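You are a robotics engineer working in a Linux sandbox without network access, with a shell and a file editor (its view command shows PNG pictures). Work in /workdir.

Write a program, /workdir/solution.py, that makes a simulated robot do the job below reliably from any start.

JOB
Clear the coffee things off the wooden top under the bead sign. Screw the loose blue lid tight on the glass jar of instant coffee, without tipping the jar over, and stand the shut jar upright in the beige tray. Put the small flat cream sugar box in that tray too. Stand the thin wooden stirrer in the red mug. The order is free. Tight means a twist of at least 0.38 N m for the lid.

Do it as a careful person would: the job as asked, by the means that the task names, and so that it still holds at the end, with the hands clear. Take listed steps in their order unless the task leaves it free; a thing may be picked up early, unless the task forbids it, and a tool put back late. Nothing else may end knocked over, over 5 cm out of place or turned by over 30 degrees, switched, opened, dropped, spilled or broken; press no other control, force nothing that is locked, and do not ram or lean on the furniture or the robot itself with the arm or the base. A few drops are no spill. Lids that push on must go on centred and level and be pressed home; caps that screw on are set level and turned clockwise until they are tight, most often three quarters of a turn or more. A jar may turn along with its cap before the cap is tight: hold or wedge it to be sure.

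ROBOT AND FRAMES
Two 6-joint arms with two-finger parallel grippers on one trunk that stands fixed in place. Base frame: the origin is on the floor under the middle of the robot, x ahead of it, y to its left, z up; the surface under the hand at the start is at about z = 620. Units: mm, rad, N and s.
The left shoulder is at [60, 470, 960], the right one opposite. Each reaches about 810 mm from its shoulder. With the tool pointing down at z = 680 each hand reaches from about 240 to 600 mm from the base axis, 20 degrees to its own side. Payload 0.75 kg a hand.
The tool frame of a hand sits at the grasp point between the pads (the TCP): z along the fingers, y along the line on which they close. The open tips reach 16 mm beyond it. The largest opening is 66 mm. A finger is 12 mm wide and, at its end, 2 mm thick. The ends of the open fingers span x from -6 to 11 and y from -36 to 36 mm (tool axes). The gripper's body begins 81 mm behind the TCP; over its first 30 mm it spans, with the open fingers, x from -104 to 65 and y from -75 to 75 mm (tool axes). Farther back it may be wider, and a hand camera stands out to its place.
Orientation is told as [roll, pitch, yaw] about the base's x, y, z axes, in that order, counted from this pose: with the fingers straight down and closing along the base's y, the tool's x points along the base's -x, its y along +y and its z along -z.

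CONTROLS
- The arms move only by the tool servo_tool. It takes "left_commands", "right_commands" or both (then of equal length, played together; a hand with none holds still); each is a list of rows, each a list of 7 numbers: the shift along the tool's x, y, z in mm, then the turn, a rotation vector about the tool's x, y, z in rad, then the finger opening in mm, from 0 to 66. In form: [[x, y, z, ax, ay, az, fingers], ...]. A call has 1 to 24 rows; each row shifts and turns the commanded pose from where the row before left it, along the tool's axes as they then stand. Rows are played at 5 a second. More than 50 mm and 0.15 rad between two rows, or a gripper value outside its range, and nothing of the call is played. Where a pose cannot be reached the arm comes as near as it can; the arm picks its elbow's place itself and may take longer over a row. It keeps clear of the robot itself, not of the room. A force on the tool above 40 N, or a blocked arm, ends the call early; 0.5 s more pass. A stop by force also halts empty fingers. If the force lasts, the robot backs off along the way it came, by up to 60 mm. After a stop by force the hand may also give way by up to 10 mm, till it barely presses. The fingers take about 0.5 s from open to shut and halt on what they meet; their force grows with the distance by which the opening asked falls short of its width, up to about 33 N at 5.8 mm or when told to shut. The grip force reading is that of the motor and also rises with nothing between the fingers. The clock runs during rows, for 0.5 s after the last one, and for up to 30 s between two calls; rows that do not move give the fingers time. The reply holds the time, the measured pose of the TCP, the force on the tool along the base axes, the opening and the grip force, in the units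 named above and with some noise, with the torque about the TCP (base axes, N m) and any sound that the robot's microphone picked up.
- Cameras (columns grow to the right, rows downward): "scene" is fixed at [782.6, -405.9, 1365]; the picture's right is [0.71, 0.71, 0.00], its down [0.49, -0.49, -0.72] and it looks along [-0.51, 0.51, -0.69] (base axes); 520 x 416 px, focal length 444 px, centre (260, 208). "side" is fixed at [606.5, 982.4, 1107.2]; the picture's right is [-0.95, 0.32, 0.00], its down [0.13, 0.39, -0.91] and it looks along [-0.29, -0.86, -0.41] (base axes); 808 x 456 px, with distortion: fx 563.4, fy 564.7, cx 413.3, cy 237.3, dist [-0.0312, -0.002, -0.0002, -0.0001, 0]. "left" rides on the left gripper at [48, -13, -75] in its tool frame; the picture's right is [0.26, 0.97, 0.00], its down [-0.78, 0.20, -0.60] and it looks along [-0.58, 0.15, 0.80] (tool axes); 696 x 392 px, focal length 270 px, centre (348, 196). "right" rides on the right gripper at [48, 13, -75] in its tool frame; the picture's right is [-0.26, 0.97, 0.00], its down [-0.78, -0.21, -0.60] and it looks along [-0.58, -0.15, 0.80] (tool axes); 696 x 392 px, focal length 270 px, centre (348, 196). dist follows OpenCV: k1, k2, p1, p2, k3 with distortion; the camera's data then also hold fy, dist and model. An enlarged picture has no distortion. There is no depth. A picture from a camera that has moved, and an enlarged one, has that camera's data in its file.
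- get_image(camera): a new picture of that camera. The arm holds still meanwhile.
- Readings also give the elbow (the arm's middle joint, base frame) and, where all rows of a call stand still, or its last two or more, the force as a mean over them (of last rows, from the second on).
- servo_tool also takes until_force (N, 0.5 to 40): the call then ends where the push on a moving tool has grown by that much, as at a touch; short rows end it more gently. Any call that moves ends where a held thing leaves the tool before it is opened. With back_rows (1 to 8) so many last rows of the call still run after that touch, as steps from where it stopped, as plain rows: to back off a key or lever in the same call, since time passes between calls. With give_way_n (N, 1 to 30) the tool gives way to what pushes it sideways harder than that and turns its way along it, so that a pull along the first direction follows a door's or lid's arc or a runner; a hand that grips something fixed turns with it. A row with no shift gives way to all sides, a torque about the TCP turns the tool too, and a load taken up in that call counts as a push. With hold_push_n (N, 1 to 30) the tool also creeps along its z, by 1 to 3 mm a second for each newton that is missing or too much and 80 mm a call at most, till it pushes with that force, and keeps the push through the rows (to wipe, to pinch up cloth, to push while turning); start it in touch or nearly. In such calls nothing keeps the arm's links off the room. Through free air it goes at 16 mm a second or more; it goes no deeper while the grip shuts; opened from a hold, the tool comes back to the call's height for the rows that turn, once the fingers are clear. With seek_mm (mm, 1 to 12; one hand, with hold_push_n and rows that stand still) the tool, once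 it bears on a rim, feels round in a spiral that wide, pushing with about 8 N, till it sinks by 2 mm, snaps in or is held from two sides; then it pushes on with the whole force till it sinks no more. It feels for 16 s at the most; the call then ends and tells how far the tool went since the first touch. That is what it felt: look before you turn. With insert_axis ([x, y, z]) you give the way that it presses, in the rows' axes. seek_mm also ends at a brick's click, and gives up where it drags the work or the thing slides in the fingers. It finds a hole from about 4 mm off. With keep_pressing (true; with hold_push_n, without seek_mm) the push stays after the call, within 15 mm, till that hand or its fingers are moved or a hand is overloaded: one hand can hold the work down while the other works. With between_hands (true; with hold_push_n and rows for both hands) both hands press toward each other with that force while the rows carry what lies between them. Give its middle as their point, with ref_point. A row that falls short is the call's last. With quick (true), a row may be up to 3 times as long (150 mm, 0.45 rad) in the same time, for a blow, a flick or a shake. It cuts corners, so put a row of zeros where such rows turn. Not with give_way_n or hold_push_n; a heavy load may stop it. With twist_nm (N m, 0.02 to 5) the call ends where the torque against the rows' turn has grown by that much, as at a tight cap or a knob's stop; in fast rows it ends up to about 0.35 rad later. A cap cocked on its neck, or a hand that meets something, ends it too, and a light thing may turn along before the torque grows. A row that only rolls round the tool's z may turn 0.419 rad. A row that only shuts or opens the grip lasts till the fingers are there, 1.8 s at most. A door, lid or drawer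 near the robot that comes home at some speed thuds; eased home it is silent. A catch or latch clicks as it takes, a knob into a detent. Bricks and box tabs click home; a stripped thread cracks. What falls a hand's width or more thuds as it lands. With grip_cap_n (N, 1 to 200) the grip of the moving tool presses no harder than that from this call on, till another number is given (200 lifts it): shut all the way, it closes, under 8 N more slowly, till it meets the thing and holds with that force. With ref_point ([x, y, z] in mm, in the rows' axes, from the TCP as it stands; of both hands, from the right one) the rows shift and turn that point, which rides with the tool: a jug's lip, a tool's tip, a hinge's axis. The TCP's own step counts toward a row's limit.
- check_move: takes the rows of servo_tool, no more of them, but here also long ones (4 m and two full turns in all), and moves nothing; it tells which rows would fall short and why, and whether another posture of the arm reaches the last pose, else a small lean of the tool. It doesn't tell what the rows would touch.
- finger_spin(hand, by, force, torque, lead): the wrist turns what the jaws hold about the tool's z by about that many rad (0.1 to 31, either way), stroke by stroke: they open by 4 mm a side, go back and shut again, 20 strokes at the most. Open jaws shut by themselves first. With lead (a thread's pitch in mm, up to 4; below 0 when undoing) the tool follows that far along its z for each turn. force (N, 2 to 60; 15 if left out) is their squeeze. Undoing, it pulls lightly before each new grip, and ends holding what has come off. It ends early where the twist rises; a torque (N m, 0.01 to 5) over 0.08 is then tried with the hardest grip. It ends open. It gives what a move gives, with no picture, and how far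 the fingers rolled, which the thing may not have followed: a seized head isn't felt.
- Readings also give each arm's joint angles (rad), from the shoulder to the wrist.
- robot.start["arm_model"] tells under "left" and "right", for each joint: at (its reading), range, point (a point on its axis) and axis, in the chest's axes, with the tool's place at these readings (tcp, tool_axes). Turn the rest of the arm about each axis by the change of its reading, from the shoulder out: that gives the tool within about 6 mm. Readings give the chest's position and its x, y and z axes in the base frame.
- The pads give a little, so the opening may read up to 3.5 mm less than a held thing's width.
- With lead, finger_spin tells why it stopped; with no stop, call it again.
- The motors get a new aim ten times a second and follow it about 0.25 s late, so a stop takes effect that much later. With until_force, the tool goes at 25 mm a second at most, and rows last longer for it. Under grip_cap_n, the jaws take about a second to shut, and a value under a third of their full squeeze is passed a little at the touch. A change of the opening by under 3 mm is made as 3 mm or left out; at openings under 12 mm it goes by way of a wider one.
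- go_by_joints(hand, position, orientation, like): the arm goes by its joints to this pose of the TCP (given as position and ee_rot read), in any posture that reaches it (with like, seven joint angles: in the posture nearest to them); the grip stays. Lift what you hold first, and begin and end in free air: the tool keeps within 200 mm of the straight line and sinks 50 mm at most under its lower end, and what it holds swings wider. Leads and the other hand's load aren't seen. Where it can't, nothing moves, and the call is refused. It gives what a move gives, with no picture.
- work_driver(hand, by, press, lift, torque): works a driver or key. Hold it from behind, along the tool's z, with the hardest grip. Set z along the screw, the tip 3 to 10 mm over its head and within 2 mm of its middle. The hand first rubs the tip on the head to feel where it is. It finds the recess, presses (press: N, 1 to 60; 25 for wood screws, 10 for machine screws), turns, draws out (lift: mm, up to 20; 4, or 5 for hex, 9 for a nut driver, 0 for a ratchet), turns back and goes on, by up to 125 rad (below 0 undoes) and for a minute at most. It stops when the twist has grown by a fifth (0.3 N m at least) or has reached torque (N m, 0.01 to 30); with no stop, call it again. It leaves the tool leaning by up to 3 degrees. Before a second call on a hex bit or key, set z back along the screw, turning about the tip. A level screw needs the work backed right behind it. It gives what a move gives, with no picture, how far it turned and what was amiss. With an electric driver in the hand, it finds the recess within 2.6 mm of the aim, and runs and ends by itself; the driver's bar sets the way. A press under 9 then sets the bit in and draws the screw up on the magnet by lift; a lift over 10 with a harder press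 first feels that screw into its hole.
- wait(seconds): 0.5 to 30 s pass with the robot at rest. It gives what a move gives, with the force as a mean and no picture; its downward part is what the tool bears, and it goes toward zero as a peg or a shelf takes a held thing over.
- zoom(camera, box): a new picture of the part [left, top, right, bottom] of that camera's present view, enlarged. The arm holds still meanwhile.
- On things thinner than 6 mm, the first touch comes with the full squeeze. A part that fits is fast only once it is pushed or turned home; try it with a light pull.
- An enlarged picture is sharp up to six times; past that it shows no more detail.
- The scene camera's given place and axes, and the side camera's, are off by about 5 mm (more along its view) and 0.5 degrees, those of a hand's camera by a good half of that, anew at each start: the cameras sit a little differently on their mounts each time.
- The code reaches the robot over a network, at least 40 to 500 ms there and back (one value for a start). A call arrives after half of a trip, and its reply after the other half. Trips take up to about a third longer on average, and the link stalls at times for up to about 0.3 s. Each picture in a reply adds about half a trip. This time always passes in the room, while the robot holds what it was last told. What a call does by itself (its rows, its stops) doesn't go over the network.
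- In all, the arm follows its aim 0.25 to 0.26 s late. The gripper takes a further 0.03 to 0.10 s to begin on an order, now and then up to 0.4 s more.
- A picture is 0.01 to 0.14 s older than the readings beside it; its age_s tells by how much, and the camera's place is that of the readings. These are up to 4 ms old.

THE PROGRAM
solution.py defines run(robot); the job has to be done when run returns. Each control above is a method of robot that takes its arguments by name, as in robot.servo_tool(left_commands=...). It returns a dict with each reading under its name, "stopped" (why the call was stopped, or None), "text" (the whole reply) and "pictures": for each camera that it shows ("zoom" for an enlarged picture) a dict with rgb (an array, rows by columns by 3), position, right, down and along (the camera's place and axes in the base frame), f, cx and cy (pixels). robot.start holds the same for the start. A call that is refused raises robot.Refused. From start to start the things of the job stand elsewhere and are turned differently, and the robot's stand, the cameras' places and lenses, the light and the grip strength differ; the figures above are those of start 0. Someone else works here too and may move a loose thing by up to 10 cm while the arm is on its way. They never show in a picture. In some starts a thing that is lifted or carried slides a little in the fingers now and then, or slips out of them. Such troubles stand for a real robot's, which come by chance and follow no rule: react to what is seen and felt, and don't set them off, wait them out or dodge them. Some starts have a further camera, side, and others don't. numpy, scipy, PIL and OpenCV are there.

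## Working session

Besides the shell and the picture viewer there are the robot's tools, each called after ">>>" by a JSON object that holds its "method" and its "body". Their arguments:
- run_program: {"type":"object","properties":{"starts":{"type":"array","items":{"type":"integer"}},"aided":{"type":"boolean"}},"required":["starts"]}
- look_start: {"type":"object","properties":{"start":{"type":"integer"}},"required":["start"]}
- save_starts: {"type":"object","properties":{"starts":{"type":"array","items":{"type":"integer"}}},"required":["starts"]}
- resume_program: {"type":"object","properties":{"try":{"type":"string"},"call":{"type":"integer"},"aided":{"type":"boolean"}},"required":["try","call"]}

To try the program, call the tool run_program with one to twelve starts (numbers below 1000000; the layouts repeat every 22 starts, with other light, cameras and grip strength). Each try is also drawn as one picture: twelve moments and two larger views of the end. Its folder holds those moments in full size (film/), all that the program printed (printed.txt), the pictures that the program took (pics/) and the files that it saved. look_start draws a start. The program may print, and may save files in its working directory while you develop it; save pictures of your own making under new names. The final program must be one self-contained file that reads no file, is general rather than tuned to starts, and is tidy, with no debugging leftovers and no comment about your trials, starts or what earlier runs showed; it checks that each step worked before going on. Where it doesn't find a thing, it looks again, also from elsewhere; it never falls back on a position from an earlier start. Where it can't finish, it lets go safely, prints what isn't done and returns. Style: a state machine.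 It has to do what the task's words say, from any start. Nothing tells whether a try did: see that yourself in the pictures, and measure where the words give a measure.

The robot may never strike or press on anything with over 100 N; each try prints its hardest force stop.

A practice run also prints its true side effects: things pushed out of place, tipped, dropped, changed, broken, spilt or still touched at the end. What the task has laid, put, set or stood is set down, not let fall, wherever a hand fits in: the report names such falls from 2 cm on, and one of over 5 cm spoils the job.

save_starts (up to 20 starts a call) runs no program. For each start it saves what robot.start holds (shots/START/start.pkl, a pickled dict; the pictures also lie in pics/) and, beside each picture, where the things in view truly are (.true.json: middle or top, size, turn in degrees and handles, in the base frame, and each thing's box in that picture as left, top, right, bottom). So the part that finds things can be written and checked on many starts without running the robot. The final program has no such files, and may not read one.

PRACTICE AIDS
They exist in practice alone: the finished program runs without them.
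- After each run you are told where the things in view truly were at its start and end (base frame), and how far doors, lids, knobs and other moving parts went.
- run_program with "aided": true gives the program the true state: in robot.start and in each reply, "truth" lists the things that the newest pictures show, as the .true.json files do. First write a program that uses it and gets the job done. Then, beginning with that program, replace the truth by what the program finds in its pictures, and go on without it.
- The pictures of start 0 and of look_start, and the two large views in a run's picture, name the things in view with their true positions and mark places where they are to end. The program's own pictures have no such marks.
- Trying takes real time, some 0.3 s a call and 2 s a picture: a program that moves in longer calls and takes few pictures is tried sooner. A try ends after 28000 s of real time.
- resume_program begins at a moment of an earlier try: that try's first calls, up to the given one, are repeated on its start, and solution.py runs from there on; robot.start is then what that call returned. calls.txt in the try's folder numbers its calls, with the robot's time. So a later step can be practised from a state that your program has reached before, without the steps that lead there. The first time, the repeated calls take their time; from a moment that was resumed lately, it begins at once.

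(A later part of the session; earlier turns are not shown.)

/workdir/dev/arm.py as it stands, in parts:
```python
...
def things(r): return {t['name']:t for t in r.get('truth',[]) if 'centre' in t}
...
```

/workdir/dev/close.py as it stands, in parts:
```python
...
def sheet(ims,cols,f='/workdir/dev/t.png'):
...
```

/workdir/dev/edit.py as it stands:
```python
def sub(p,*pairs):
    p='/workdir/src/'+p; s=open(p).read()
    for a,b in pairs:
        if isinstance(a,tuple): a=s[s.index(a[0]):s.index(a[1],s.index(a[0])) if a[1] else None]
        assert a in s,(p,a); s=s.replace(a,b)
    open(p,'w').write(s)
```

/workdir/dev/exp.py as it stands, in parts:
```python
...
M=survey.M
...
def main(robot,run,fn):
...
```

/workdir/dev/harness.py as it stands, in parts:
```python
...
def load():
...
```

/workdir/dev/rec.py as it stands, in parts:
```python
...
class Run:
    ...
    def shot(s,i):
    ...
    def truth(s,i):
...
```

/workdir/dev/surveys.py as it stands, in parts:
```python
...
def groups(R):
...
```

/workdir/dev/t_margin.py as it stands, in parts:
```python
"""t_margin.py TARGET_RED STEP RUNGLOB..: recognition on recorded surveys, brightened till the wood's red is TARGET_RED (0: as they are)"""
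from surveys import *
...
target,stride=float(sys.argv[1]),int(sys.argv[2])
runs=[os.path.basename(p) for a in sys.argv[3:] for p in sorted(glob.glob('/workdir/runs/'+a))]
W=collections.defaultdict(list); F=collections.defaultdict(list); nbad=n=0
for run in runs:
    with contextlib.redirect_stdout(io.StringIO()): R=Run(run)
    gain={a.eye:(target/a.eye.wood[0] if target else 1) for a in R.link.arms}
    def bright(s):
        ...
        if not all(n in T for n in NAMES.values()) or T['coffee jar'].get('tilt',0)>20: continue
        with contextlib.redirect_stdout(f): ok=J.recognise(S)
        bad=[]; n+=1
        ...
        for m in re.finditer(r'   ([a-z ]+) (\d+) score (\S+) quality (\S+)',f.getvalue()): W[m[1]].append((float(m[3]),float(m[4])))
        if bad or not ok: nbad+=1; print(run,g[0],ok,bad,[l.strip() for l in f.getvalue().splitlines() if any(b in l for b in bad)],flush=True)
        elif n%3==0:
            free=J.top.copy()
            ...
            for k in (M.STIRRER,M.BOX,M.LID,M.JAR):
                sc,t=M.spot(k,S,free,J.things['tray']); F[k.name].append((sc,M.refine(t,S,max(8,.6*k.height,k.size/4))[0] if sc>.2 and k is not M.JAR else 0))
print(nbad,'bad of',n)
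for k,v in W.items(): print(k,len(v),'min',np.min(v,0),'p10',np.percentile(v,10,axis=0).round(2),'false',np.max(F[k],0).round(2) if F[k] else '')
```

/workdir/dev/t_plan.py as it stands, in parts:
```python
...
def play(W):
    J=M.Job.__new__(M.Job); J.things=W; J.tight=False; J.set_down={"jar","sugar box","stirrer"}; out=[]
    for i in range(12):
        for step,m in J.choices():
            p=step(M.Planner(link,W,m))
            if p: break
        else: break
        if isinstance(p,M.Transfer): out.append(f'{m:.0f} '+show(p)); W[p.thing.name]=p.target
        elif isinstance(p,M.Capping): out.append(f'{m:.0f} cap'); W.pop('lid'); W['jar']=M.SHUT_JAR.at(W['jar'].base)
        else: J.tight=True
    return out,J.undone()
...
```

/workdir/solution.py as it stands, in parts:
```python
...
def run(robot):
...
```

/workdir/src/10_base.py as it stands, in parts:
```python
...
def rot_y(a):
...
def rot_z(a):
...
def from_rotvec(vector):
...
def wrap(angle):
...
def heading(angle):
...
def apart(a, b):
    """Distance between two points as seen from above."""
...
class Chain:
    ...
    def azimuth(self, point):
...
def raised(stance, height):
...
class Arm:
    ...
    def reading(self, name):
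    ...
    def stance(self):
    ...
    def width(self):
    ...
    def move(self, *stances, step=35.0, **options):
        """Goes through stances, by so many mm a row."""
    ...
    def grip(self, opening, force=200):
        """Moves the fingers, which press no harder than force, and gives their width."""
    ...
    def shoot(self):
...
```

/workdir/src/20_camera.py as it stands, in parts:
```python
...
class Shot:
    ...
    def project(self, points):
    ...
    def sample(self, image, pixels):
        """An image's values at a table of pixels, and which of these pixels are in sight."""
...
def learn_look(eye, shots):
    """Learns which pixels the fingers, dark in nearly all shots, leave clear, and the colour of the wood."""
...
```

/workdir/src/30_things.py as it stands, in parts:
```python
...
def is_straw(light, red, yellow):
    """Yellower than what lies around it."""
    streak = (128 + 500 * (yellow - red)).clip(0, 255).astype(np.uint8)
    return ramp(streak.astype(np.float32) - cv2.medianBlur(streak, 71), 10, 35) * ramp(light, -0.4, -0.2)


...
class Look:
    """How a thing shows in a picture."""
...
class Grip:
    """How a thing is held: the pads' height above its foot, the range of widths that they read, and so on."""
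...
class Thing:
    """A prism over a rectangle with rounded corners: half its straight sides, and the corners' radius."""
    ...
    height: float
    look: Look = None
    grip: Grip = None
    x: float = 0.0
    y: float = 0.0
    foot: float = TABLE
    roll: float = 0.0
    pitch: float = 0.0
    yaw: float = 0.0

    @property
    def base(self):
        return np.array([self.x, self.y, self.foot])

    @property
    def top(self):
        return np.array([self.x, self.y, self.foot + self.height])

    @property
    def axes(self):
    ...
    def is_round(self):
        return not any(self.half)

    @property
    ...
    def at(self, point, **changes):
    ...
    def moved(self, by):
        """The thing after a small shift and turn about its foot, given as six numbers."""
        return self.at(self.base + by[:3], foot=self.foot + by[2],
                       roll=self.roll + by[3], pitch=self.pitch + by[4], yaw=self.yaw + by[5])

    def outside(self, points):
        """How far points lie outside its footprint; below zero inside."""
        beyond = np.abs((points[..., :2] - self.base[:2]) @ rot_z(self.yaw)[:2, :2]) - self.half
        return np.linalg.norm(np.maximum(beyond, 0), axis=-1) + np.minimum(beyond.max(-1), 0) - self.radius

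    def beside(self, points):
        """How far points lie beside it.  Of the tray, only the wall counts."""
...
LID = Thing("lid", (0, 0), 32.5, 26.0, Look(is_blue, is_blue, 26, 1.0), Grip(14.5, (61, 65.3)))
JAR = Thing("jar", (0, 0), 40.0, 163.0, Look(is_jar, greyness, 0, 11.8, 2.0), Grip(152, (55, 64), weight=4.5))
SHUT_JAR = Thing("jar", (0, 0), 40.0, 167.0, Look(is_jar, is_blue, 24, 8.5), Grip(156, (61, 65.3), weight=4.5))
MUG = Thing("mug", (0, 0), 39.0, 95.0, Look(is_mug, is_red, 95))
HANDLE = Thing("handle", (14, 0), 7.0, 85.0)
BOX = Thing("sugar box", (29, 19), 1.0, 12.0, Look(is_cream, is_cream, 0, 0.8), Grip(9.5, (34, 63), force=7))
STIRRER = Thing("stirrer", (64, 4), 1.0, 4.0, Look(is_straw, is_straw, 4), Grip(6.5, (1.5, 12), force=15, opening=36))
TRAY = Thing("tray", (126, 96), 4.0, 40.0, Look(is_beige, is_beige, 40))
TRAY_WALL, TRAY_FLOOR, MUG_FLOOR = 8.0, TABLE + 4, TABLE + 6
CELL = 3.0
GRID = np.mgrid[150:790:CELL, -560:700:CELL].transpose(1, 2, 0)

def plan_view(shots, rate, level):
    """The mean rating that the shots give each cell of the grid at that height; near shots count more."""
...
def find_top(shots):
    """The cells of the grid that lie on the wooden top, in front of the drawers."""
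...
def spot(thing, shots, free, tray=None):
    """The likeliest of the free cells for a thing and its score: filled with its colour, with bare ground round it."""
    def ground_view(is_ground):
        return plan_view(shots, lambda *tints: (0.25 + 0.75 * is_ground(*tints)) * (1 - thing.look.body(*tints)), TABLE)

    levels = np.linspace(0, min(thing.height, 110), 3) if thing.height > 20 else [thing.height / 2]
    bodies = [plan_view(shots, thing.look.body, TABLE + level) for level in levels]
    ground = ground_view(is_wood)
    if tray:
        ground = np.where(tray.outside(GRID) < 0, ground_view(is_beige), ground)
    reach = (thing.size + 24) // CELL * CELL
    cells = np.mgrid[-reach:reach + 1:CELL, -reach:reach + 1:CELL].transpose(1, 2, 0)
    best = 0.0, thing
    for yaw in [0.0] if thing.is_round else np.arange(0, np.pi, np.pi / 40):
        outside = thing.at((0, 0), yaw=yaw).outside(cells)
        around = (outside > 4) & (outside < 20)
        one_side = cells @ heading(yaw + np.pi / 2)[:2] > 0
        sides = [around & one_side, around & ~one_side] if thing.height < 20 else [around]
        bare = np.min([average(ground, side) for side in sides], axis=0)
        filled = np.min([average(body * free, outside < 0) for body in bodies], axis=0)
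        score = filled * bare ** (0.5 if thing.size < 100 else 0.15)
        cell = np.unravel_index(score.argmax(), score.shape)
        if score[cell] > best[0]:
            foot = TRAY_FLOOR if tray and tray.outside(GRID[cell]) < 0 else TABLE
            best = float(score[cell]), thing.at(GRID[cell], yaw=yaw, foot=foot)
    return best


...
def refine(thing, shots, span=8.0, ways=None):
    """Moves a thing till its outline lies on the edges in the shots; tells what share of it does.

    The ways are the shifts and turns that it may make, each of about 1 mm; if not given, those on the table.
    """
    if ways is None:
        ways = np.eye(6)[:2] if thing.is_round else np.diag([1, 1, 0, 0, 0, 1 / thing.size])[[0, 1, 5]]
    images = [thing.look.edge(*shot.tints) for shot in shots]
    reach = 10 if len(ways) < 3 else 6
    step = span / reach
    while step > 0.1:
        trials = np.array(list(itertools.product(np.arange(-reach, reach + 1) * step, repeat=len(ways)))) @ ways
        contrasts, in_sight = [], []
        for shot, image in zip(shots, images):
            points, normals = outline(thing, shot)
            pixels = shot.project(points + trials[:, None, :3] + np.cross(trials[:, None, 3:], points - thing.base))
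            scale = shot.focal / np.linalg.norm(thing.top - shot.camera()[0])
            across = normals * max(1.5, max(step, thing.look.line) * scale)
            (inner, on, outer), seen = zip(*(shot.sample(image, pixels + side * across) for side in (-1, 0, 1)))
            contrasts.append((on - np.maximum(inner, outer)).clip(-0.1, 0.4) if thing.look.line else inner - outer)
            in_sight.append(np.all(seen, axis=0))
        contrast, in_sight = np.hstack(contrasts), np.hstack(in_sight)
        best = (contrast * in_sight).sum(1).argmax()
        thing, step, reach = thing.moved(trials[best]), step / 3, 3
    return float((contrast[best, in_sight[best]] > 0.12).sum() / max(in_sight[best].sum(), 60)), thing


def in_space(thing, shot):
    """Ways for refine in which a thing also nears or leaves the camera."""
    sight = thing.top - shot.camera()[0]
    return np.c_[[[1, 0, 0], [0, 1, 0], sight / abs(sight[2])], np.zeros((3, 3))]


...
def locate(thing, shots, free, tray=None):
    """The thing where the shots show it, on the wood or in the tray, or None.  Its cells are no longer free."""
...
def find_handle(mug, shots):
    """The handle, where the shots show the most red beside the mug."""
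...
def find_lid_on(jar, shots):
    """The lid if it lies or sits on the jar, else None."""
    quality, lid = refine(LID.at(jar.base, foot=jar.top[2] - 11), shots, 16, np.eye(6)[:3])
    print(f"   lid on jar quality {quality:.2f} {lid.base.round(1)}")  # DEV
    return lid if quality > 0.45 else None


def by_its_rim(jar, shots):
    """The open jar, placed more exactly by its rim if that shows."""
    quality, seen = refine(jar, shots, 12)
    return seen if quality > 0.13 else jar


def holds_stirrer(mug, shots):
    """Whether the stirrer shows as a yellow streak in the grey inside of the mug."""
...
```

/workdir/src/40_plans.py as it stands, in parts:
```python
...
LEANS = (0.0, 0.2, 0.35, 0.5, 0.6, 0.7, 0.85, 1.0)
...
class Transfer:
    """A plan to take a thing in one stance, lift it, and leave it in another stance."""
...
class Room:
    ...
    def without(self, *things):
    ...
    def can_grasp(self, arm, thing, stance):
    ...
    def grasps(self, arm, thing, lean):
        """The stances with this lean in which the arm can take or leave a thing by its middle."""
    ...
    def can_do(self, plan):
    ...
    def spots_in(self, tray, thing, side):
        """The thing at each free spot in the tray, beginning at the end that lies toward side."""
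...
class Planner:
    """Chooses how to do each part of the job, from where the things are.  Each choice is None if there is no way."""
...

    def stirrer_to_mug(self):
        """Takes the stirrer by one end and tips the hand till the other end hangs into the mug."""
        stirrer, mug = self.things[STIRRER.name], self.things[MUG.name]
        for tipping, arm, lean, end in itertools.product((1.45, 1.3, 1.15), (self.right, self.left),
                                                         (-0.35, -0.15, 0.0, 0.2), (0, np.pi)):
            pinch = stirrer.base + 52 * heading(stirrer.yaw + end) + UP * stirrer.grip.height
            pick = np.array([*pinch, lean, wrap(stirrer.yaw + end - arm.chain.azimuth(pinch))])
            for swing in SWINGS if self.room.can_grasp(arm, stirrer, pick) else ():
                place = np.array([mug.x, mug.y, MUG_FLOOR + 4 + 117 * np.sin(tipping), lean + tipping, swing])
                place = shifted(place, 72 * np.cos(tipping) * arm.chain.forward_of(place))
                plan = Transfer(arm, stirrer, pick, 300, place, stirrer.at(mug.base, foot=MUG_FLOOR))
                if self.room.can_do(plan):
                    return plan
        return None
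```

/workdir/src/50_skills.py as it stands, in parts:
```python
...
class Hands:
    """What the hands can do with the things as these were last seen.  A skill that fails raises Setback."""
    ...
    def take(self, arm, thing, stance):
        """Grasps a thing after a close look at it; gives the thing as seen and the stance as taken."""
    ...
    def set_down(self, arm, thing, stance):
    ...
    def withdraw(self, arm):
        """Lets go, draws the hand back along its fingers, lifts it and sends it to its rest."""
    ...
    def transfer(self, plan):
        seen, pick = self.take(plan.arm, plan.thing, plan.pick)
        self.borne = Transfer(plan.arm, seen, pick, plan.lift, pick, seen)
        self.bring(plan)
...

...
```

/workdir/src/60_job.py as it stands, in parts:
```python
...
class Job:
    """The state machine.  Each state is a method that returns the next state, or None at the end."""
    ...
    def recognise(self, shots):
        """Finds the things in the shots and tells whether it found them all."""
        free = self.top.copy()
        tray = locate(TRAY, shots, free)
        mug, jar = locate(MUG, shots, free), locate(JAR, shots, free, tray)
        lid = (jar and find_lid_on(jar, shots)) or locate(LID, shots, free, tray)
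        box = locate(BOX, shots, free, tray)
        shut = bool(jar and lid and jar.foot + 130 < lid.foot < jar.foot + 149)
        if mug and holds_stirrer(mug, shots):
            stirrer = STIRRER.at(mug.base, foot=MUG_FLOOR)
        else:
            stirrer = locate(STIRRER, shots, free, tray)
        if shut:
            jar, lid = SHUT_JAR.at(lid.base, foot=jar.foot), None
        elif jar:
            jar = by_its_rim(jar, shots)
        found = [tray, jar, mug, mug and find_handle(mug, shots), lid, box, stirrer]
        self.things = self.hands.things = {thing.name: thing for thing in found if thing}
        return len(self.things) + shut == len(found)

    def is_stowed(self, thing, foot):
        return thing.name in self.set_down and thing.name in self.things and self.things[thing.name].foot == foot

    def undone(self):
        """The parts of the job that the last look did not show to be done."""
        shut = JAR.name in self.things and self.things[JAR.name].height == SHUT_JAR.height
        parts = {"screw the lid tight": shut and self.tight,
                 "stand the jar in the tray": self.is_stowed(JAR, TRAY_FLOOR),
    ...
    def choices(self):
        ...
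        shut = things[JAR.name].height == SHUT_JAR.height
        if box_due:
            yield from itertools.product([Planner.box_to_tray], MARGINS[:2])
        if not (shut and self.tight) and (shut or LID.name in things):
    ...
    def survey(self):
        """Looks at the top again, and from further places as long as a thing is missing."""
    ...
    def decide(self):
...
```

```bash
cd /workdir/dev; python3 - <<'E'
s=open('t_margin.py').read()
s=s.replace("if bad or not ok: nbad+=1; print(run,g[0],ok,bad,[l.strip() for l in f.getvalue().splitlines() if any(b in l for b in bad)],flush=True)",
"if bad or not ok: nbad+=1; B.update(bad); BL.append(f'{run[4:]}:{g[0]}'); V and print(run,g[0],ok,bad,[l.strip() for l in f.getvalue().splitlines() if any(b in l for b in bad)],flush=True)")
s=s.replace("nbad=n=0","nbad=n=0; B=collections.Counter(); BL=[]; V=os.environ.get('V'); SIDE=os.environ.get('SIDE','left right')")
s=s.replace("if target else 1)","if target and a.side in SIDE else 1)")
s=s.replace("print(nbad,'bad of',n)","print(nbad,'bad of',n,dict(B),' '.join(BL[:12]))")
s=s.replace("elif n%3==0:","elif n%3==0 and os.environ.get('FALSE'):")
open('t_margin.py','w').write(s)
E
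(SIDE=left python3 t_margin.py 258 4 '048_start1[3-79]' '048_start2*' '044_start[0178]' > m0.txt 2>&1 &  SIDE=right python3 t_margin.py 258 4 '048_start1[3-79]' '048_start2*' '044_start[0178]' > m1.txt 2>&1; wait); cut -c1-250 m0.txt m1.txt
```

```text
5 bad of 24 {'tray': 3, 'sugar box': 3} start21:277 start1:306 start7:341 start8:66 start8:370
tray 24 min [0.54 0.22] p10 [0.57 0.6 ] false 
mug 24 min [0.44 0.75] p10 [0.44 0.78] false 
jar 24 min [0.34 1.  ] p10 [0.5 1. ] false 
lid 12 min [0.57 0.72] p10 [0.65 0.78] false 
sugar box 24 min [0.43 0.31] p10 [0.66 0.56] false 
stirrer 24 min [0.8 0.9] p10 [0.81 0.94] false 
10 bad of 24 {'stirrer': 10} start16:292 start17:66 start17:300 start19:67 start2:70 start20:66 start21:67 start21:277 start1:306 start7:64
tray 24 min [0.67 0.83] p10 [0.73 0.85] false 
mug 24 min [0.41 0.76] p10 [0.44 0.78] false 
jar 24 min [0.52 1.  ] p10 [0.55 1.  ] false 
lid 12 min [0.57 0.72] p10 [0.65 0.78] false 
sugar box 24 min [0.7  0.83] p10 [0.74 0.98] false 
stirrer 24 min [0.46 0.51] p10 [0.54 0.6 ] false 
```

```bash
cd /workdir/dev; cat > t_tint.py <<'E'
from surveys import *
import io, contextlib, glob
for run in [os.path.basename(p) for a in sys.argv[1:] for p in sorted(glob.glob('/workdir/runs/'+a))]:
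    with contextlib.redirect_stdout(io.StringIO()):
        link,S,_=load(run); J=M.Job.__new__(M.Job); J.hands=M.Hands(link); J.top=M.find_top(S); J.recognise(S)
    o=run[9:]+' %d %d'%(link.left.eye.wood[0],link.right.eye.wood[0])
    for name,lev,ins,side in(('stirrer',4,2.5,'right'),('sugar box',12,3,'left'),('tray',4,25,'left')):
        t=J.things[name]; cells=t.base+np.mgrid[-140:141:2,-140:141:2,0:1].reshape(3,-1).T; out=t.outside(cells)
        A,B=[],[]
        for s in S:
            if s.eye.arm.side!=side: continue
            for L,P in((A,cells[out<-ins]+[0,0,lev]),(B,cells[(out>8)&(out<18)])):
                v,seen=s.sample(np.dstack(s.tints),s.project(P)[None]); L.append(v[seen])
        A,B=np.median(np.vstack(A),0),np.median(np.vstack(B),0)
        o+=' | %s %.2f %.2f %.2f'%(name[:3],*(A-B if name=='stirrer' else A))
    print(o.replace('0.','.'),flush=True)
E
python3 t_tint.py '048_*' '044_start[0178]'
```

```text
12 223 253 | sti .00 -.03 .06 | sug .17 -.11 -.10 | tra .13 -.10 .02
13 191 182 | sti -.00 -.02 .07 | sug .19 -.10 -.06 | tra .14 -.09 .01
14 184 187 | sti .03 -.03 .07 | sug .19 -.11 -.06 | tra .18 -.10 .01
16 196 190 | sti -.00 -.03 .07 | sug .21 -.11 -.06 | tra .13 -.10 .02
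17 198 208 | sti .01 -.03 .07 | sug .19 -.10 -.06 | tra .09 -.09 .02
18 251 214 | sti .02 -.03 .06 | sug .14 -.17 -.13 | tra .09 -.13 .02
19 198 205 | sti .01 -.03 .07 | sug .19 -.11 -.06 | tra .07 -.10 .03
2 207 222 | sti .04 -.05 .05 | sug .21 -.14 -.08 | tra .17 -.10 .02
20 231 236 | sti .03 -.03 .06 | sug .18 -.13 -.10 | tra .10 -.10 .02
21 179 163 | sti -.00 -.03 .07 | sug .17 -.09 -.05 | tra .14 -.09 .02
0 236 206 | sti .03 -.05 .05 | sug .13 -.14 -.06 | tra .13 -.11 .01
1 217 213 | sti .03 -.04 .06 | sug .12 -.11 -.06 | tra .12 -.10 -.00
7 193 212 | sti .01 -.03 .06 | sug .17 -.11 -.07 | tra .13 -.10 .02
8 206 226 | sti .03 -.04 .06 | sug .15 -.10 -.06 | tra .15 -.09 .01
```

```bash
cd /workdir/dev; python3 - <<'E'
from edit import sub
sub('30_things.py',("(128 + 500 * (yellow - red))","(128 + 500 * np.minimum(1.5 * yellow, yellow - red))"))
E
(FALSE=1 python3 t_margin.py 0 3 '048_*' '044_*' > m0.txt 2>&1 &  SIDE=right python3 t_margin.py 258 4 '048_start1[3-79]' '048_start2*' '044_start[0178]' > m1.txt 2>&1; wait); cut -c1-250 m0.txt m1.txt
```

```text
1 bad of 61 {'stirrer': 1} start12:197
tray 61 min [0.63 0.83] p10 [0.68 0.86] false 
mug 61 min [0.33 0.7 ] p10 [0.39 0.74] false 
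jar 61 min [0.52 1.  ] p10 [0.56 1.  ] false [0.26 0.  ]
lid 26 min [0.59 0.72] p10 [0.68 0.82] false [0.37 0.19]
sugar box 61 min [0.55 0.72] p10 [0.68 0.86] false [0.43 0.39]
stirrer 53 min [0.64 0.55] p10 [0.83 0.93] false [0.74 0.9 ]
9 bad of 24 {'stirrer': 9} start16:292 start17:66 start19:67 start19:292 start21:67 start21:277 start1:306 start7:64 start7:341
tray 24 min [0.67 0.83] p10 [0.73 0.85] false 
mug 24 min [0.41 0.76] p10 [0.44 0.78] false 
jar 24 min [0.52 1.  ] p10 [0.55 1.  ] false 
lid 12 min [0.57 0.72] p10 [0.65 0.78] false 
sugar box 24 min [0.7  0.83] p10 [0.74 0.98] false 
stirrer 24 min [0.56 0.45] p10 [0.59 0.7 ] false 
```

```bash
cd /workdir/dev; cat > t_straw.py <<'E'
from surveys import *
import io, contextlib
ims=[]
for run,i0,target in(('048_start12',197,0),('048_start17',66,258),('048_start21',67,258)):
    with contextlib.redirect_stdout(io.StringIO()): R=Run(run)
    gain={a.eye:(target/a.eye.wood[0] if target and a.side=='right' else 1) for a in R.link.arms}
    def bright(s):
        s.rgb=np.clip(s.rgb*gain[s.eye],0,255).astype(np.uint8); s.__dict__.pop('tints',None); return s
    for s in R.survey: bright(s)
    for a in R.link.arms: M.learn_look(a.eye,[s for s in R.survey if s.eye is a.eye])
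    g=[g for g in groups(R) if g[0]==i0][0]; S=[bright(R.shot(i)) for i in g[:8]]
    J=M.Job.__new__(M.Job); J.hands=M.Hands(R.link); J.top=M.find_top(R.survey); f=io.StringIO()
    with contextlib.redirect_stdout(f): J.recognise(S)
    print(f.getvalue().splitlines()[-1], R.truth(g[0])['wooden stirrer']['centre'])
    v=M.plan_view(S,M.is_straw,622)*(.4+.6*J.top); w=M.plan_view(S,M.is_wood,622)
    ims+=[cv2.resize(np.dstack([(x*255).astype(np.uint8)]*3),None,fx=1.5,fy=1.5) for x in(v,w)]
sheet(ims,2)
E
rm -f t.png; python3 t_straw.py
```

```text
   stirrer 620 score 0.64 quality 0.55 [461.7 546.6 620. ] [286.0, -103.0, 622.0]
   stirrer 620 score 0.74 quality 0.81 [567.9 371.3 620. ] [312.0, -369.0, 622.0]
   stirrer 620 score 0.65 quality 0.79 [617.3 394.4 620. ] [311.0, -342.0, 622.0]
```

View /workdir/dev/t.png

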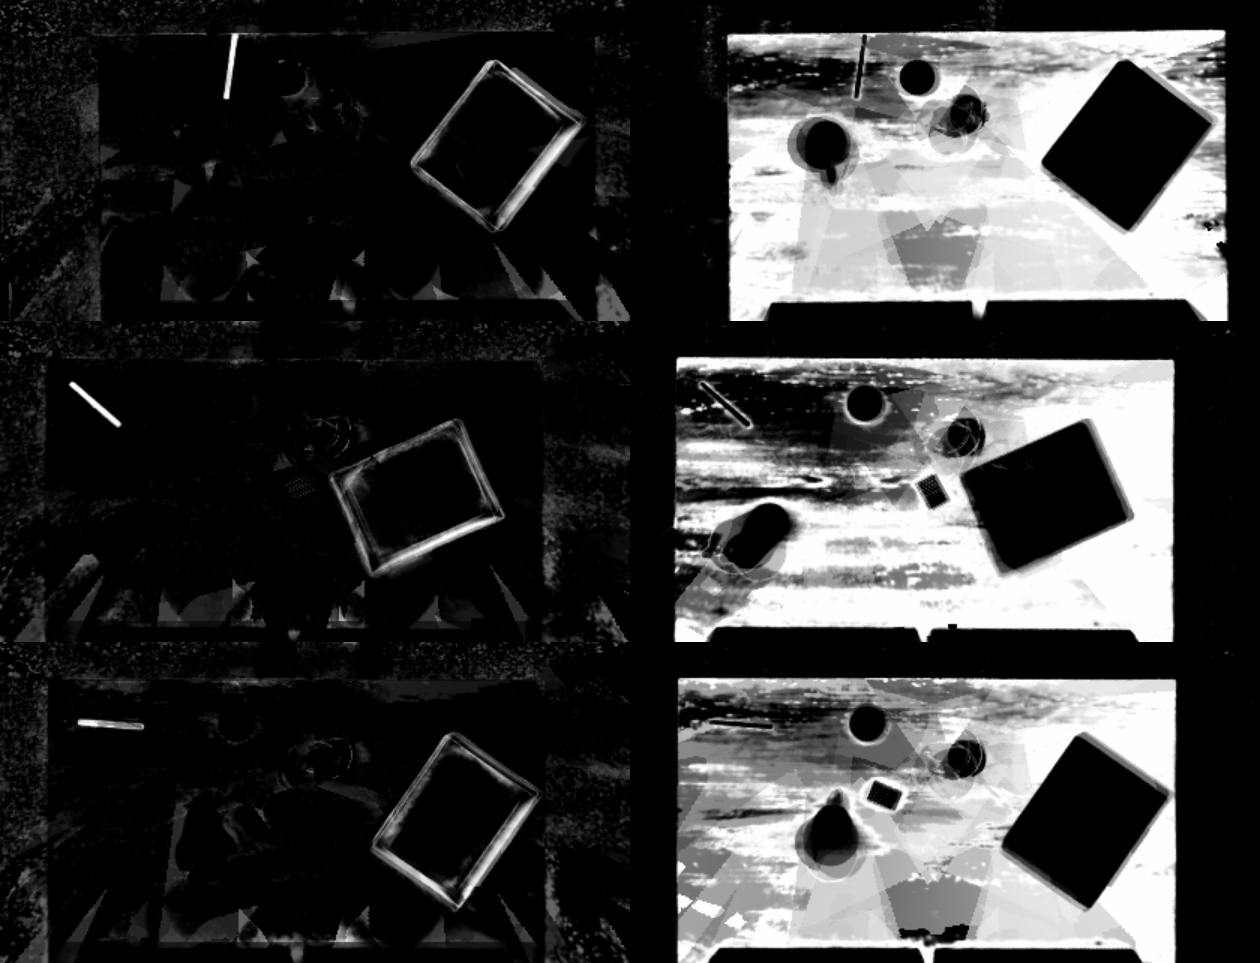

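```bash
cd /workdir/dev; python3 - <<'E'
from edit import sub
sub('60_job.py',("stirrer = locate(STIRRER, shots, free, tray)","stirrer = tray and locate(STIRRER, shots, free & (tray.outside(GRID) > 8))"))
s=open('t_margin.py').read()
s=s.replace("sc,t=M.spot(k,S,free,J.things['tray']);","sc,t=M.spot(k,S,free,J.things['tray']) if k is not M.STIRRER else M.spot(k,S,free&(J.things['tray'].outside(M.GRID)>8));")
open('t_margin.py','w').write(s)
E
(FALSE=1 python3 t_margin.py 0 3 '048_*' '044_*' > m0.txt 2>&1 &  SIDE=right python3 t_margin.py 262 4 '048_start1[3-79]' '048_start2*' '044_start[0178]' > m1.txt 2>&1; wait); cut -c1-250 m0.txt m1.txt
```

```text
0 bad of 61 {} 
tray 61 min [0.63 0.83] p10 [0.68 0.86] false 
mug 61 min [0.33 0.7 ] p10 [0.39 0.74] false 
jar 61 min [0.52 1.  ] p10 [0.56 1.  ] false [0.26 0.  ]
lid 26 min [0.59 0.72] p10 [0.68 0.82] false [0.37 0.19]
sugar box 61 min [0.55 0.72] p10 [0.68 0.86] false [0.43 0.39]
stirrer 53 min [0.62 0.89] p10 [0.83 0.95] false [0.53 0.87]
5 bad of 24 {'stirrer': 5} start19:67 start19:292 start21:67 start1:306 start7:64
tray 24 min [0.68 0.8 ] p10 [0.73 0.85] false 
mug 24 min [0.39 0.77] p10 [0.42 0.78] false 
jar 24 min [0.51 1.  ] p10 [0.54 1.  ] false 
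lid 12 min [0.57 0.72] p10 [0.65 0.78] false 
sugar box 24 min [0.65 0.83] p10 [0.74 0.98] false 
stirrer 24 min [0.34 0.45] p10 [0.42 0.79] false 
```

```bash
cd /workdir/dev; python3 - <<'E'
from edit import sub
sub('30_things.py',("(0.5 if thing.size < 100 else 0.15)","(0.5 if thing.size < 60 else 0.15)"))
s=open('t_margin.py').read()
s=s.replace("F[k.name].append((sc,","V and sc>.4 and print('false',run,g[0],k.name,round(sc,2),t.base); F[k.name].append((sc,")
open('t_margin.py','w').write(s)
E
(V=1 FALSE=1 python3 t_margin.py 0 3 '048_*' '044_*' > m0.txt 2>&1 &  V=1 SIDE=right python3 t_margin.py 262 4 '048_start1[3-79]' '048_start2*' '044_start[0178]' > m1.txt 2>&1; wait); cut -c1-200 m0.txt m1.txt | grep -v "^tray\|^mug\|^jar\|^lid" | head -30
```

```text
false 048_start12 399 stirrer 0.63 [537. 484. 620.]
false 048_start12 399 sugar box 0.43 [ 294. -143.  620.]
false 048_start16 65 stirrer 0.52 [351. 496. 620.]
false 048_start17 66 stirrer 0.66 [567. 373. 620.]
false 048_start18 66 stirrer 0.6 [597. 442. 620.]
false 048_start19 67 stirrer 0.77 [711. 490. 620.]
false 048_start2 70 stirrer 0.72 [513. 457. 620.]
false 048_start20 66 stirrer 0.72 [744. -95. 620.]
false 048_start21 67 stirrer 0.67 [606. 403. 620.]
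false 044_start0 54 stirrer 0.52 [438. 490. 620.]
false 044_start1 65 stirrer 0.57 [411. 496. 620.]
false 044_start10 72 stirrer 0.77 [ 744. -296.  620.]
false 044_start11 72 stirrer 0.66 [606. 322. 620.]
false 044_start3 65 stirrer 0.77 [ 741. -167.  620.]
false 044_start3 759 stirrer 0.78 [ 741. -164.  620.]
false 044_start5 393 stirrer 0.51 [663. 331. 620.]
false 044_start7 583 stirrer 0.59 [444. 487. 620.]
false 044_start8 624 stirrer 0.46 [396. 433. 620.]
false 044_start9 358 stirrer 0.53 [450. 463. 620.]
0 bad of 61 {} 
sugar box 61 min [0.55 0.72] p10 [0.68 0.86] false [0.43 0.39]
stirrer 53 min [0.79 0.89] p10 [0.87 0.95] false [0.78 0.89]
048_start19 67 False ['stirrer'] ['stirrer 620 score 0.77 quality 0.41 [726.  471.6 620. ]']
048_start19 292 True ['stirrer'] ['stirrer 620 score 0.72 quality 0.78 [725.  472.8 620. ]']
048_start21 67 True ['stirrer'] ['stirrer 620 score 0.66 quality 0.80 [609.  399.7 620. ]']
044_start1 306 True ['stirrer'] ['stirrer 620 score 0.55 quality 0.84 [437.  462.2 620. ]']
044_start7 64 True ['stirrer'] ['stirrer 620 score 0.62 quality 0.64 [435.9 489.4 620. ]']
5 bad of 24 {'stirrer': 5} start19:67 start19:292 start21:67 start1:306 start7:64
sugar box 24 min [0.65 0.83] p10 [0.74 0.98] false 
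stirrer 24 min [0.55 0.41] p10 [0.64 0.79] false 
```

```bash
cd /workdir/dev; python3 - <<'E'
from edit import sub
sub('60_job.py',("free & (tray.outside(GRID) > 8))","free & (tray.outside(GRID) > 35) & (GRID[..., 0] < 715))"))
s=open('t_margin.py').read()
s=s.replace("outside(M.GRID)>8)","outside(M.GRID)>35)&(M.GRID[...,0]<715)")
open('t_margin.py','w').write(s)
E
(V=1 FALSE=1 python3 t_margin.py 0 3 '048_*' '044_*' > m0.txt 2>&1 &  V=1 SIDE=right python3 t_margin.py 262 4 '048_start1[3-79]' '048_start2*' '044_start[0178]' > m1.txt 2>&1; wait); cut -c1-200 m0.txt m1.txt | grep -v "^tray\|^mug\|^jar\|^lid" | head -30
```

```text
false 048_start12 399 sugar box 0.43 [ 294. -143.  620.]
false 048_start20 66 stirrer 0.5 [ 711. -101.  620.]
false 044_start3 65 stirrer 0.42 [ 711. -149.  620.]
false 044_start3 759 stirrer 0.43 [ 711. -146.  620.]
0 bad of 61 {} 
sugar box 61 min [0.55 0.72] p10 [0.68 0.86] false [0.43 0.39]
stirrer 53 min [0.79 0.89] p10 [0.87 0.95] false [0.5  0.43]
044_start1 306 False ['stirrer'] ['stirrer 620 score 0.42 quality 0.38 [220.8 -86.3 620. ]']
1 bad of 24 {'stirrer': 1} start1:306
sugar box 24 min [0.65 0.83] p10 [0.74 0.98] false 
stirrer 24 min [0.42 0.38] p10 [0.53 0.7 ] false 
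```

```bash
cd /workdir/dev; rm -f t.png; python3 rec.py 048_start14 578 596 0.66
```

```text
[379, 380, 383, 384, 387, 388, 391, 392]
```

View /workdir/dev/t.png

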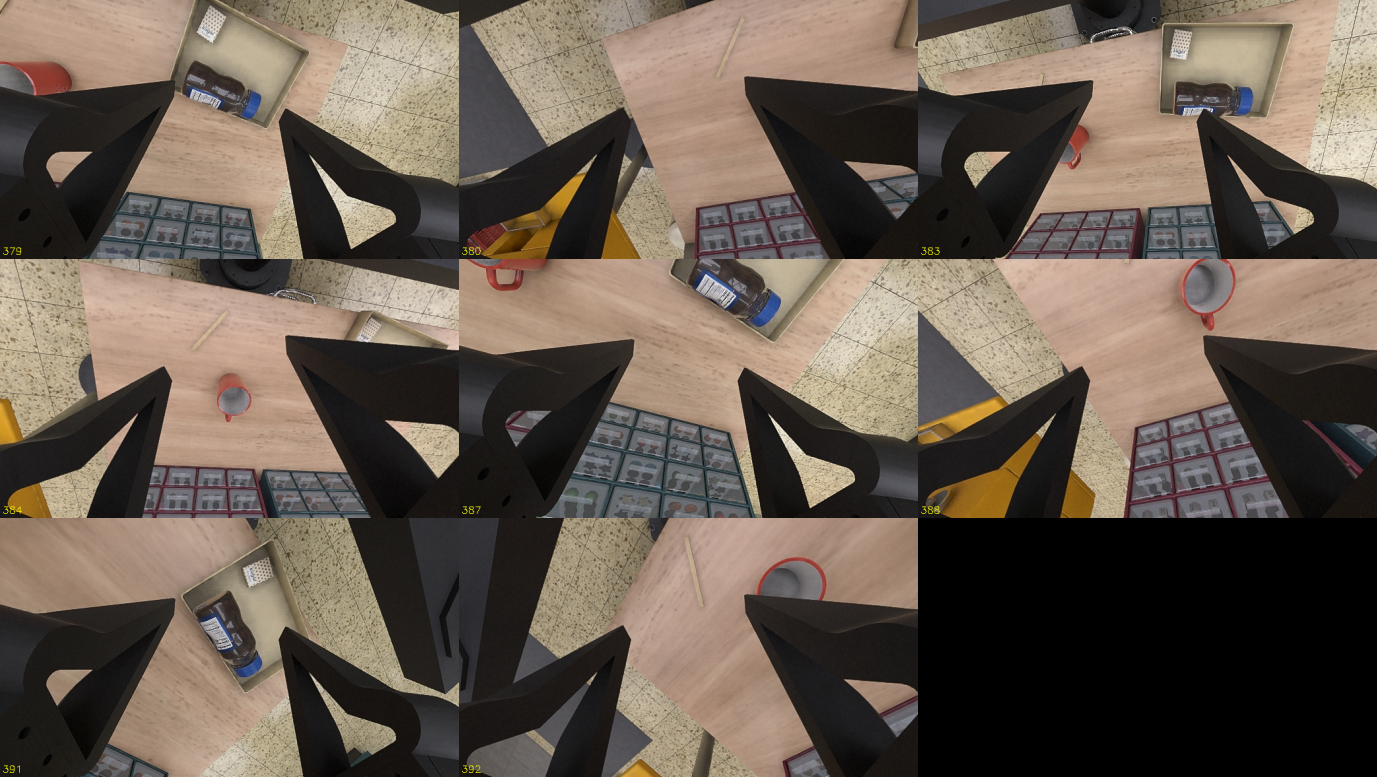

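```bash
cd /workdir/dev; cat exp.py; cat e_jump.py | head -20; grep -n "roll\|pitch" ../src/3* ../src/4* ../src/5* ../src/6* | cut -c1-170; grep -n -A8 "^Setback" ../runs/048_start14/log.txt | cut -c1-150 | head -20; grep -n "" ../runs/048_start14/calls.txt | sed -n '392,396p' | cut -c1-150
```

```text
"""Set-up for experiments resumed from a recorded run: calibrated job, truth at hand, log in log.txt."""
import sys; sys.path.insert(0,'/workdir/dev')
import survey, harness, numpy as np, cv2, contextlib, traceback
M=survey.M
def setup(robot,run):
    link,shots,T=survey.load(run); rob=harness.Robot(robot); rob.truth={**T,**rob.truth}
    J=M.Job.__new__(M.Job); J.__init__(harness.Robot(None,run))
    link.robot,link.reply=rob,rob.start
    J.link=link; J.hands=M.Hands(link); J.top=M.find_top(shots)
    for a in link.arms: a.command=a.read_pose()
    return J,rob
def main(robot,run,fn):
    cv2.setNumThreads(1)
    with open('log.txt','w',buffering=1) as f, contextlib.redirect_stdout(f):
        try: fn(*setup(robot,run))
        except Exception: traceback.print_exc(file=f)
    print(open('log.txt').read().splitlines()[-1][:200])
from exp import *
def fn(J,rob):
    L,R=J.link.arms
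    def go(q,like=True):
        q=np.array(q,float); p,a=R.stated.forward(q)
        try:
            J.link.call('go_by_joints',hand='right',position=p.tolist(),orientation=M.Rotation.from_matrix(a@M.DOWN).as_euler('xyz').tolist(),**({'like':np.insert(q,2,0).tolist()} if like else {}))
            print('  ok ',q,p.round(0),'->',np.delete(R.reading('joint angles'),2)); return True
        except M.Setback as e: print('  REF',q,p.round(0),e); return False
    A=[0.73,0.23,1.83,-0.16,0.55,-0.42]; B=np.array([0.55,0.49,1.7,-0.02,-0.21,-0.01])
    go(A)
    for d in ([0,0,0,0,0,0],[0,0,0,0,-0.2,0],[0,0,0,0,0.42,0],[0,-0.15,0,0,0,0],[0,-0.2,0.3,0,0,0],[0.2,0,0,0,0,0],[0,0,0,0.3,0,0]):
        if go(B+d): go(A)
    if go(B,False): go(A)
    for t in (.33,.66,1): go(A+(B-A)*t)
../src/30_things.py:83:    roll: float = 0.0
../src/30_things.py:84:    pitch: float = 0.0
../src/30_things.py:97:        return from_rotvec([self.roll, self.pitch, 0]) @ rot_z(self.yaw)
../src/30_things.py:114:                       roll=self.roll + by[3], pitch=self.pitch + by[4], yaw=self.yaw + by[5])
../src/50_skills.py:40:        print(f"   look {thing.name} q {quality:.2f} d {(seen.base - thing.base).round(1)} tilt {seen.roll:.3f} {seen.pitch:.3f}")  # DEV
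112:Setback: the left arm was stopped: stopped in row 10 (left hand): the held thing left the tool; the commanded pose is now the measured one.
113-   tray 620 score 0.55 quality 0.82 [330.3 335.5 620. ]
114-   mug 620 score 0.45 quality 0.82 [454.6 -64.6 620. ]
115-   jar 624 score 0.43 quality 1.00 [360. 247. 624.]
116-   lid on jar quality 0.12 [362.1 266.6 756.4]
117-   lid 624 score 0.38 quality 0.28 [398.7 398.6 624. ]
118-   sugar box 624 score 0.62 quality 0.95 [258.2 260.2 624. ]
119-   in mug [0.02 0.03]
120-   stirrer 620 score 0.81 quality 0.97 [ 319.3 -141.2  620. ]
392:392 594.9 s get_image
393:393 600.1 s go_by_joints
394:394 601.6 s go_by_joints
395:395 602.8 s servo_tool
396:396 604.4 s go_by_joints
```

```bash
cd /workdir/dev; cp -r ../src /workdir/dev/src_048; python3 - <<'E'
from edit import sub
sub('30_things.py',
('''    roll: float = 0.0
    pitch: float = 0.0
    yaw: float = 0.0
''','''    yaw: float = 0.0
    tilt: float = 0.0                   # by how much it has fallen over, in the direction of yaw
'''),
("return np.array([self.x, self.y, self.foot + self.height])","return self.base + self.height * self.axes[:, 2]"),
("return from_rotvec([self.roll, self.pitch, 0]) @ rot_z(self.yaw)","return rot_z(self.yaw) @ rot_y(self.tilt)"),
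("        return not any(self.half)\n","        return not any(self.half) and not self.tilt\n"),
(('        """The thing after a small shift and turn about','    def outside'),'''        """The thing after a shift and a turn about the upright, given as four numbers."""
        return self.at(self.base + by[:3], foot=self.foot + by[2], yaw=self.yaw + by[3])

'''),
('MUG = Thing(','''FALLEN_JAR = replace(LID, name="jar", tilt=np.pi / 2, grip=Grip(0, (61, 65.3), force=200, weight=4.5))    # by its lid
FALLEN_BODY = Thing("jar's body", (44, 0), 40.0, 70.0, Look(is_jar, is_jar, 60, 5.0))
MUG = Thing('''),
("ways = np.eye(6)[:2] if thing.is_round else np.diag([1, 1, 0, 0, 0, 1 / thing.size])[[0, 1, 5]]","ways = SHIFTS[:2] if thing.is_round else np.vstack([SHIFTS[:2], [0, 0, 0, 1 / thing.size]])"),
("np.cross(trials[:, None, 3:], points - thing.base))","trials[:, None, 3:] * np.cross(UP, points - thing.base))"),
("np.zeros((3, 3))]","np.zeros(3)]"),
("np.eye(6)[:3])","SHIFTS)"),
("GRID = np.mgrid","SHIFTS = np.eye(4)[:3]              # the ways of a thing that moves without turning\nGRID = np.mgrid"),
("def by_its_rim(",'''def find_fallen(shots, free, tray):
    """The shut jar if it lies on its side, as its lid and its body."""
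    body = refine(spot(FALLEN_BODY, shots, free, tray)[1], shots, 15)[1]
    ends = (FALLEN_JAR.at(body.base + 58 * heading(yaw), foot=TABLE + 52, yaw=yaw) for yaw in body.yaw + np.r_[0, np.pi])
    quality, lid = max((refine(end, shots, 33, SHIFTS) for end in ends), key=lambda fit: fit[0])
    print(f"   fallen quality {quality:.2f} {lid.base.round(1)} {np.degrees(lid.yaw):.0f} body {body.base.round(1)}")  # DEV
    free &= body.beside(GRID) > 6
    return (lid, body) if quality > 0.45 else (None, None)


def by_its_rim('''))
sub('50_skills.py',("np.eye(6)[:3]","SHIFTS"),(" tilt {seen.roll:.3f} {seen.pitch:.3f}"," yaw {seen.yaw - thing.yaw:.3f}"))
E
cat > t_fall.py <<'E'
from surveys import *
import io, contextlib
for run in sys.argv[1:]:
    with contextlib.redirect_stdout(io.StringIO()): R=Run(run)
    top=M.find_top(R.survey)
    for g in groups(R):
        T=R.truth(g[-1])
        if T['coffee jar'].get('tilt',0)<20: continue
        S=[R.shot(i) for i in g[:8]]; free=top.copy()
        with contextlib.redirect_stdout(io.StringIO()): tray=M.locate(M.TRAY,S,free); M.locate(M.MUG,S,free)
        lid,body=M.find_fallen(S,free,tray); j,l=np.array(T['coffee jar']['centre']),np.array(T['lid']['centre'])
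        print(run,g[0],'true lid',l,'yaw %.0f'%np.degrees(np.arctan2(*(l-j)[1::-1])),'tilt',T['coffee jar']['tilt'],lid and ((lid.base+lid.top)/2-l).round(1),'tray off',(tray.base-T['finished work tray']['centre'])[:2].round(1))
E
python3 t_fall.py 048_start14
```

```text
   fallen quality 0.70 [397.  371.  662.2] 85 body [388.5 318.6 624. ]
048_start14 379 true lid [403. 379. 662.] yaw 79 tilt 90 [-4.9  5.   0.2] tray off [-3.7  3.5]
   fallen quality 0.69 [397.1 370.9 662.6] 85 body [388.8 318.8 624. ]
048_start14 446 true lid [403. 379. 662.] yaw 79 tilt 90 [-4.9  4.8  0.6] tray off [-3.7  3.5]
```

```bash
cd /workdir/dev; python3 - <<'E'
from edit import sub
sub('30_things.py',
('''    quality, lid = max((refine(end, shots, 33, SHIFTS) for end in ends), key=lambda fit: fit[0])
''','''    _, lid = max((refine(end, shots, 33, SHIFTS) for end in ends), key=lambda fit: fit[0])
    quality, lid = refine(lid, shots)
'''))
sub('40_plans.py',("    def stirrer_to_mug(self):",'''    def jar_upright(self):
        """Lifts the fallen jar by its lid, so that it swings upright between the pads, and stands it close by."""
        jar, body, room = self.things[JAR.name], self.things[FALLEN_BODY.name], self.room.without(FALLEN_BODY)
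        spots = room.spots_in(self.things[TRAY.name], SHUT_JAR, UP) + room.spots(SHUT_JAR, body.base)
        spots.sort(key=lambda spot: apart(spot.base, body.base))
        pinch = (jar.base + jar.top) / 2
        for lean, arm, facing in itertools.product(LEANS[:6], (self.left, self.right), (jar.yaw + np.pi, jar.yaw)):
            pick = np.array([*pinch, lean, wrap(facing - arm.chain.azimuth(pinch))])
            if not room.without(TRAY).can_grasp(arm, jar, pick):
                continue
            for spot in spots[:20]:
                for place in room.grasps(arm, spot, lean):
                    plan = Transfer(arm, jar, pick, 840 - pinch[2], place, spot)
                    if room.without(TRAY).can_do(plan):
                        return plan
        return None

    def stirrer_to_mug(self):'''))
sub('50_skills.py',("self.borne = Transfer(plan.arm, seen, pick, plan.lift, pick, seen)","self.borne = plan if seen.tilt else Transfer(plan.arm, seen, pick, plan.lift, pick, seen)"))
sub('60_job.py',(("        free = self.top.copy()","    def is_stowed"),'''        free = self.top.copy()
        tray, mug = locate(TRAY, shots, free), locate(MUG, shots, free)
        found = [tray, mug, mug and find_handle(mug, shots), *self.jar_and_lid(shots, free, tray),
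                 locate(BOX, shots, free, tray)]
        if mug and holds_stirrer(mug, shots):
            found.append(STIRRER.at(mug.base, foot=MUG_FLOOR))
        else:
            found.append(tray and locate(STIRRER, shots, free & (tray.outside(GRID) > 35) & (GRID[..., 0] < 715)))
        self.things = self.hands.things = {thing.name: thing for thing in found if thing}
        return all(found)

    def jar_and_lid(self, shots, free, tray):
        """The shut jar, upright or fallen, or else the open jar and its lid."""
        jar = locate(JAR, shots, free.copy(), tray)
        lid = jar and find_lid_on(jar, shots)
        if lid and jar.foot + 130 < lid.foot < jar.foot + 149:
            parts = [SHUT_JAR.at(lid.base, foot=jar.foot)]
        elif self.tight:
            parts = find_fallen(shots, free, tray)
        else:
            parts = [jar and by_its_rim(jar, shots), lid or locate(LID, shots, free & (jar.beside(GRID) > 6), tray)]
        return parts

'''))
E
python3 t_fall.py 048_start14
```

```text
   fallen quality 0.69 [396.3 371.2 662.2] 81 body [388.5 318.6 624. ]
048_start14 379 true lid [403. 379. 662.] yaw 79 tilt 90 [-4.6  5.   0.2] tray off [-3.7  3.5]
   fallen quality 0.68 [396.4 371.  662.6] 81 body [388.8 318.8 624. ]
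048_start14 446 true lid [403. 379. 662.] yaw 79 tilt 90 [-4.7  4.9  0.6] tray off [-3.7  3.5]
```

```bash
cd /workdir/dev; python3 - <<'E'
from edit import sub
sub('60_job.py',(("        jar = locate(JAR, shots, free.copy(), tray)","    def is_stowed"),'''        before = free.copy()
        jar = locate(JAR, shots, free, tray)
        lid = jar and find_lid_on(jar, shots)
        if lid and jar.foot + 130 < lid.foot < jar.foot + 149:
            return [SHUT_JAR.at(lid.base, foot=jar.foot)]
        if self.tight:
            free |= before
            return find_fallen(shots, free, tray)
        return [jar and by_its_rim(jar, shots), lid or locate(LID, shots, free, tray)]

'''),
("""        shut = JAR.name in self.things and self.things[JAR.name].height == SHUT_JAR.height
        parts = {"screw the lid tight": shut and self.tight,""","""        parts = {"screw the lid tight": self.tight,"""),
("""        if box_due:
            yield from itertools.product([Planner.box_to_tray], MARGINS[:2])""","""        if things[JAR.name].tilt:
            yield from itertools.product([Planner.jar_upright], MARGINS)
        if box_due:
            yield from itertools.product([Planner.box_to_tray], MARGINS[:2])"""))
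s=open('t_margin.py').read()
s=s.replace("with contextlib.redirect_stdout(f): ok=J.recognise(S)","J.tight=False\n        with contextlib.redirect_stdout(f): ok=J.recognise(S)")
open('t_margin.py','w').write(s)
E
cat > e_pivot.py <<'E'
from exp import *
def fn(J,rob):
    J.tight=True; H=J.hands; J.set_down={'sugar box'}
    J.survey(); J.decide(); p=J.plan; a=p.arm
    def show(t):
        a.shoot(); j=rob.truth['coffee jar']; print(t,'stance',a.stance().round(1),'w',a.width(),'jar',j['centre'],j['tilt'],'lid',rob.truth['lid']['centre'],'tray',rob.truth['finished work tray']['centre'],a.reading('force'))
    show('start')
    seen,pick=H.take(a,p.thing,p.pick); show('taken')
    a.load=-3
    for h in (40,80,120,150,178):
        a.move(M.raised(pick,h),step=8); show(h)
    for f in (22,15,11,8,6):
        a.grip(0,f); a.play([],rest=3); show('f%d'%f)
    a.grip(0,200); show('full')
    H.set_down(a,p.thing,p.place); show('down'); H.withdraw(a); J.survey(); show('end')
E
cat > ../solution.py <<'E'
import sys; sys.path.insert(0,'/workdir/dev')
import exp, e_pivot
def run(robot):
    exp.main(robot,'048_start14',e_pivot.fn)
E
cat > t_x.py <<'E'
from surveys import *
import time
R=Run('048_start14'); J=M.Job.__new__(M.Job); J.hands=M.Hands(R.link); J.top=M.find_top(R.survey); J.tight=True
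print(J.recognise([R.shot(i) for i in [g for g in groups(R) if g[0]==379][0][:8]]))
t=time.time(); p=M.Planner(R.link,J.things,24).jar_upright(); print(p.pick,p.place,p.lift,time.time()-t)
E
python3 t_x.py
```

```text
   tray 620 score 0.56 quality 0.82 [330.3 335.5 620. ]
   mug 620 score 0.47 quality 0.82 [454.6 -64.6 620. ]
   jar 624 score 0.45 quality 1.00 [360. 247. 624.]
   lid on jar quality 0.12 [362.1 266.6 756.4]
   fallen quality 0.69 [396.3 371.2 662.2] 81 body [388.5 318.6 624. ]
   sugar box 624 score 0.66 quality 0.95 [258.2 260.2 624. ]
   in mug [0.02 0.03]
   stirrer 620 score 0.94 quality 0.97 [ 319.2 -140.9  620. ]
True
[398.38 384.01 662.22   0.    -1.49] [357.84 330.72 780.     0.     0.  ] 177.77777777777783 0.05514025688171387
```

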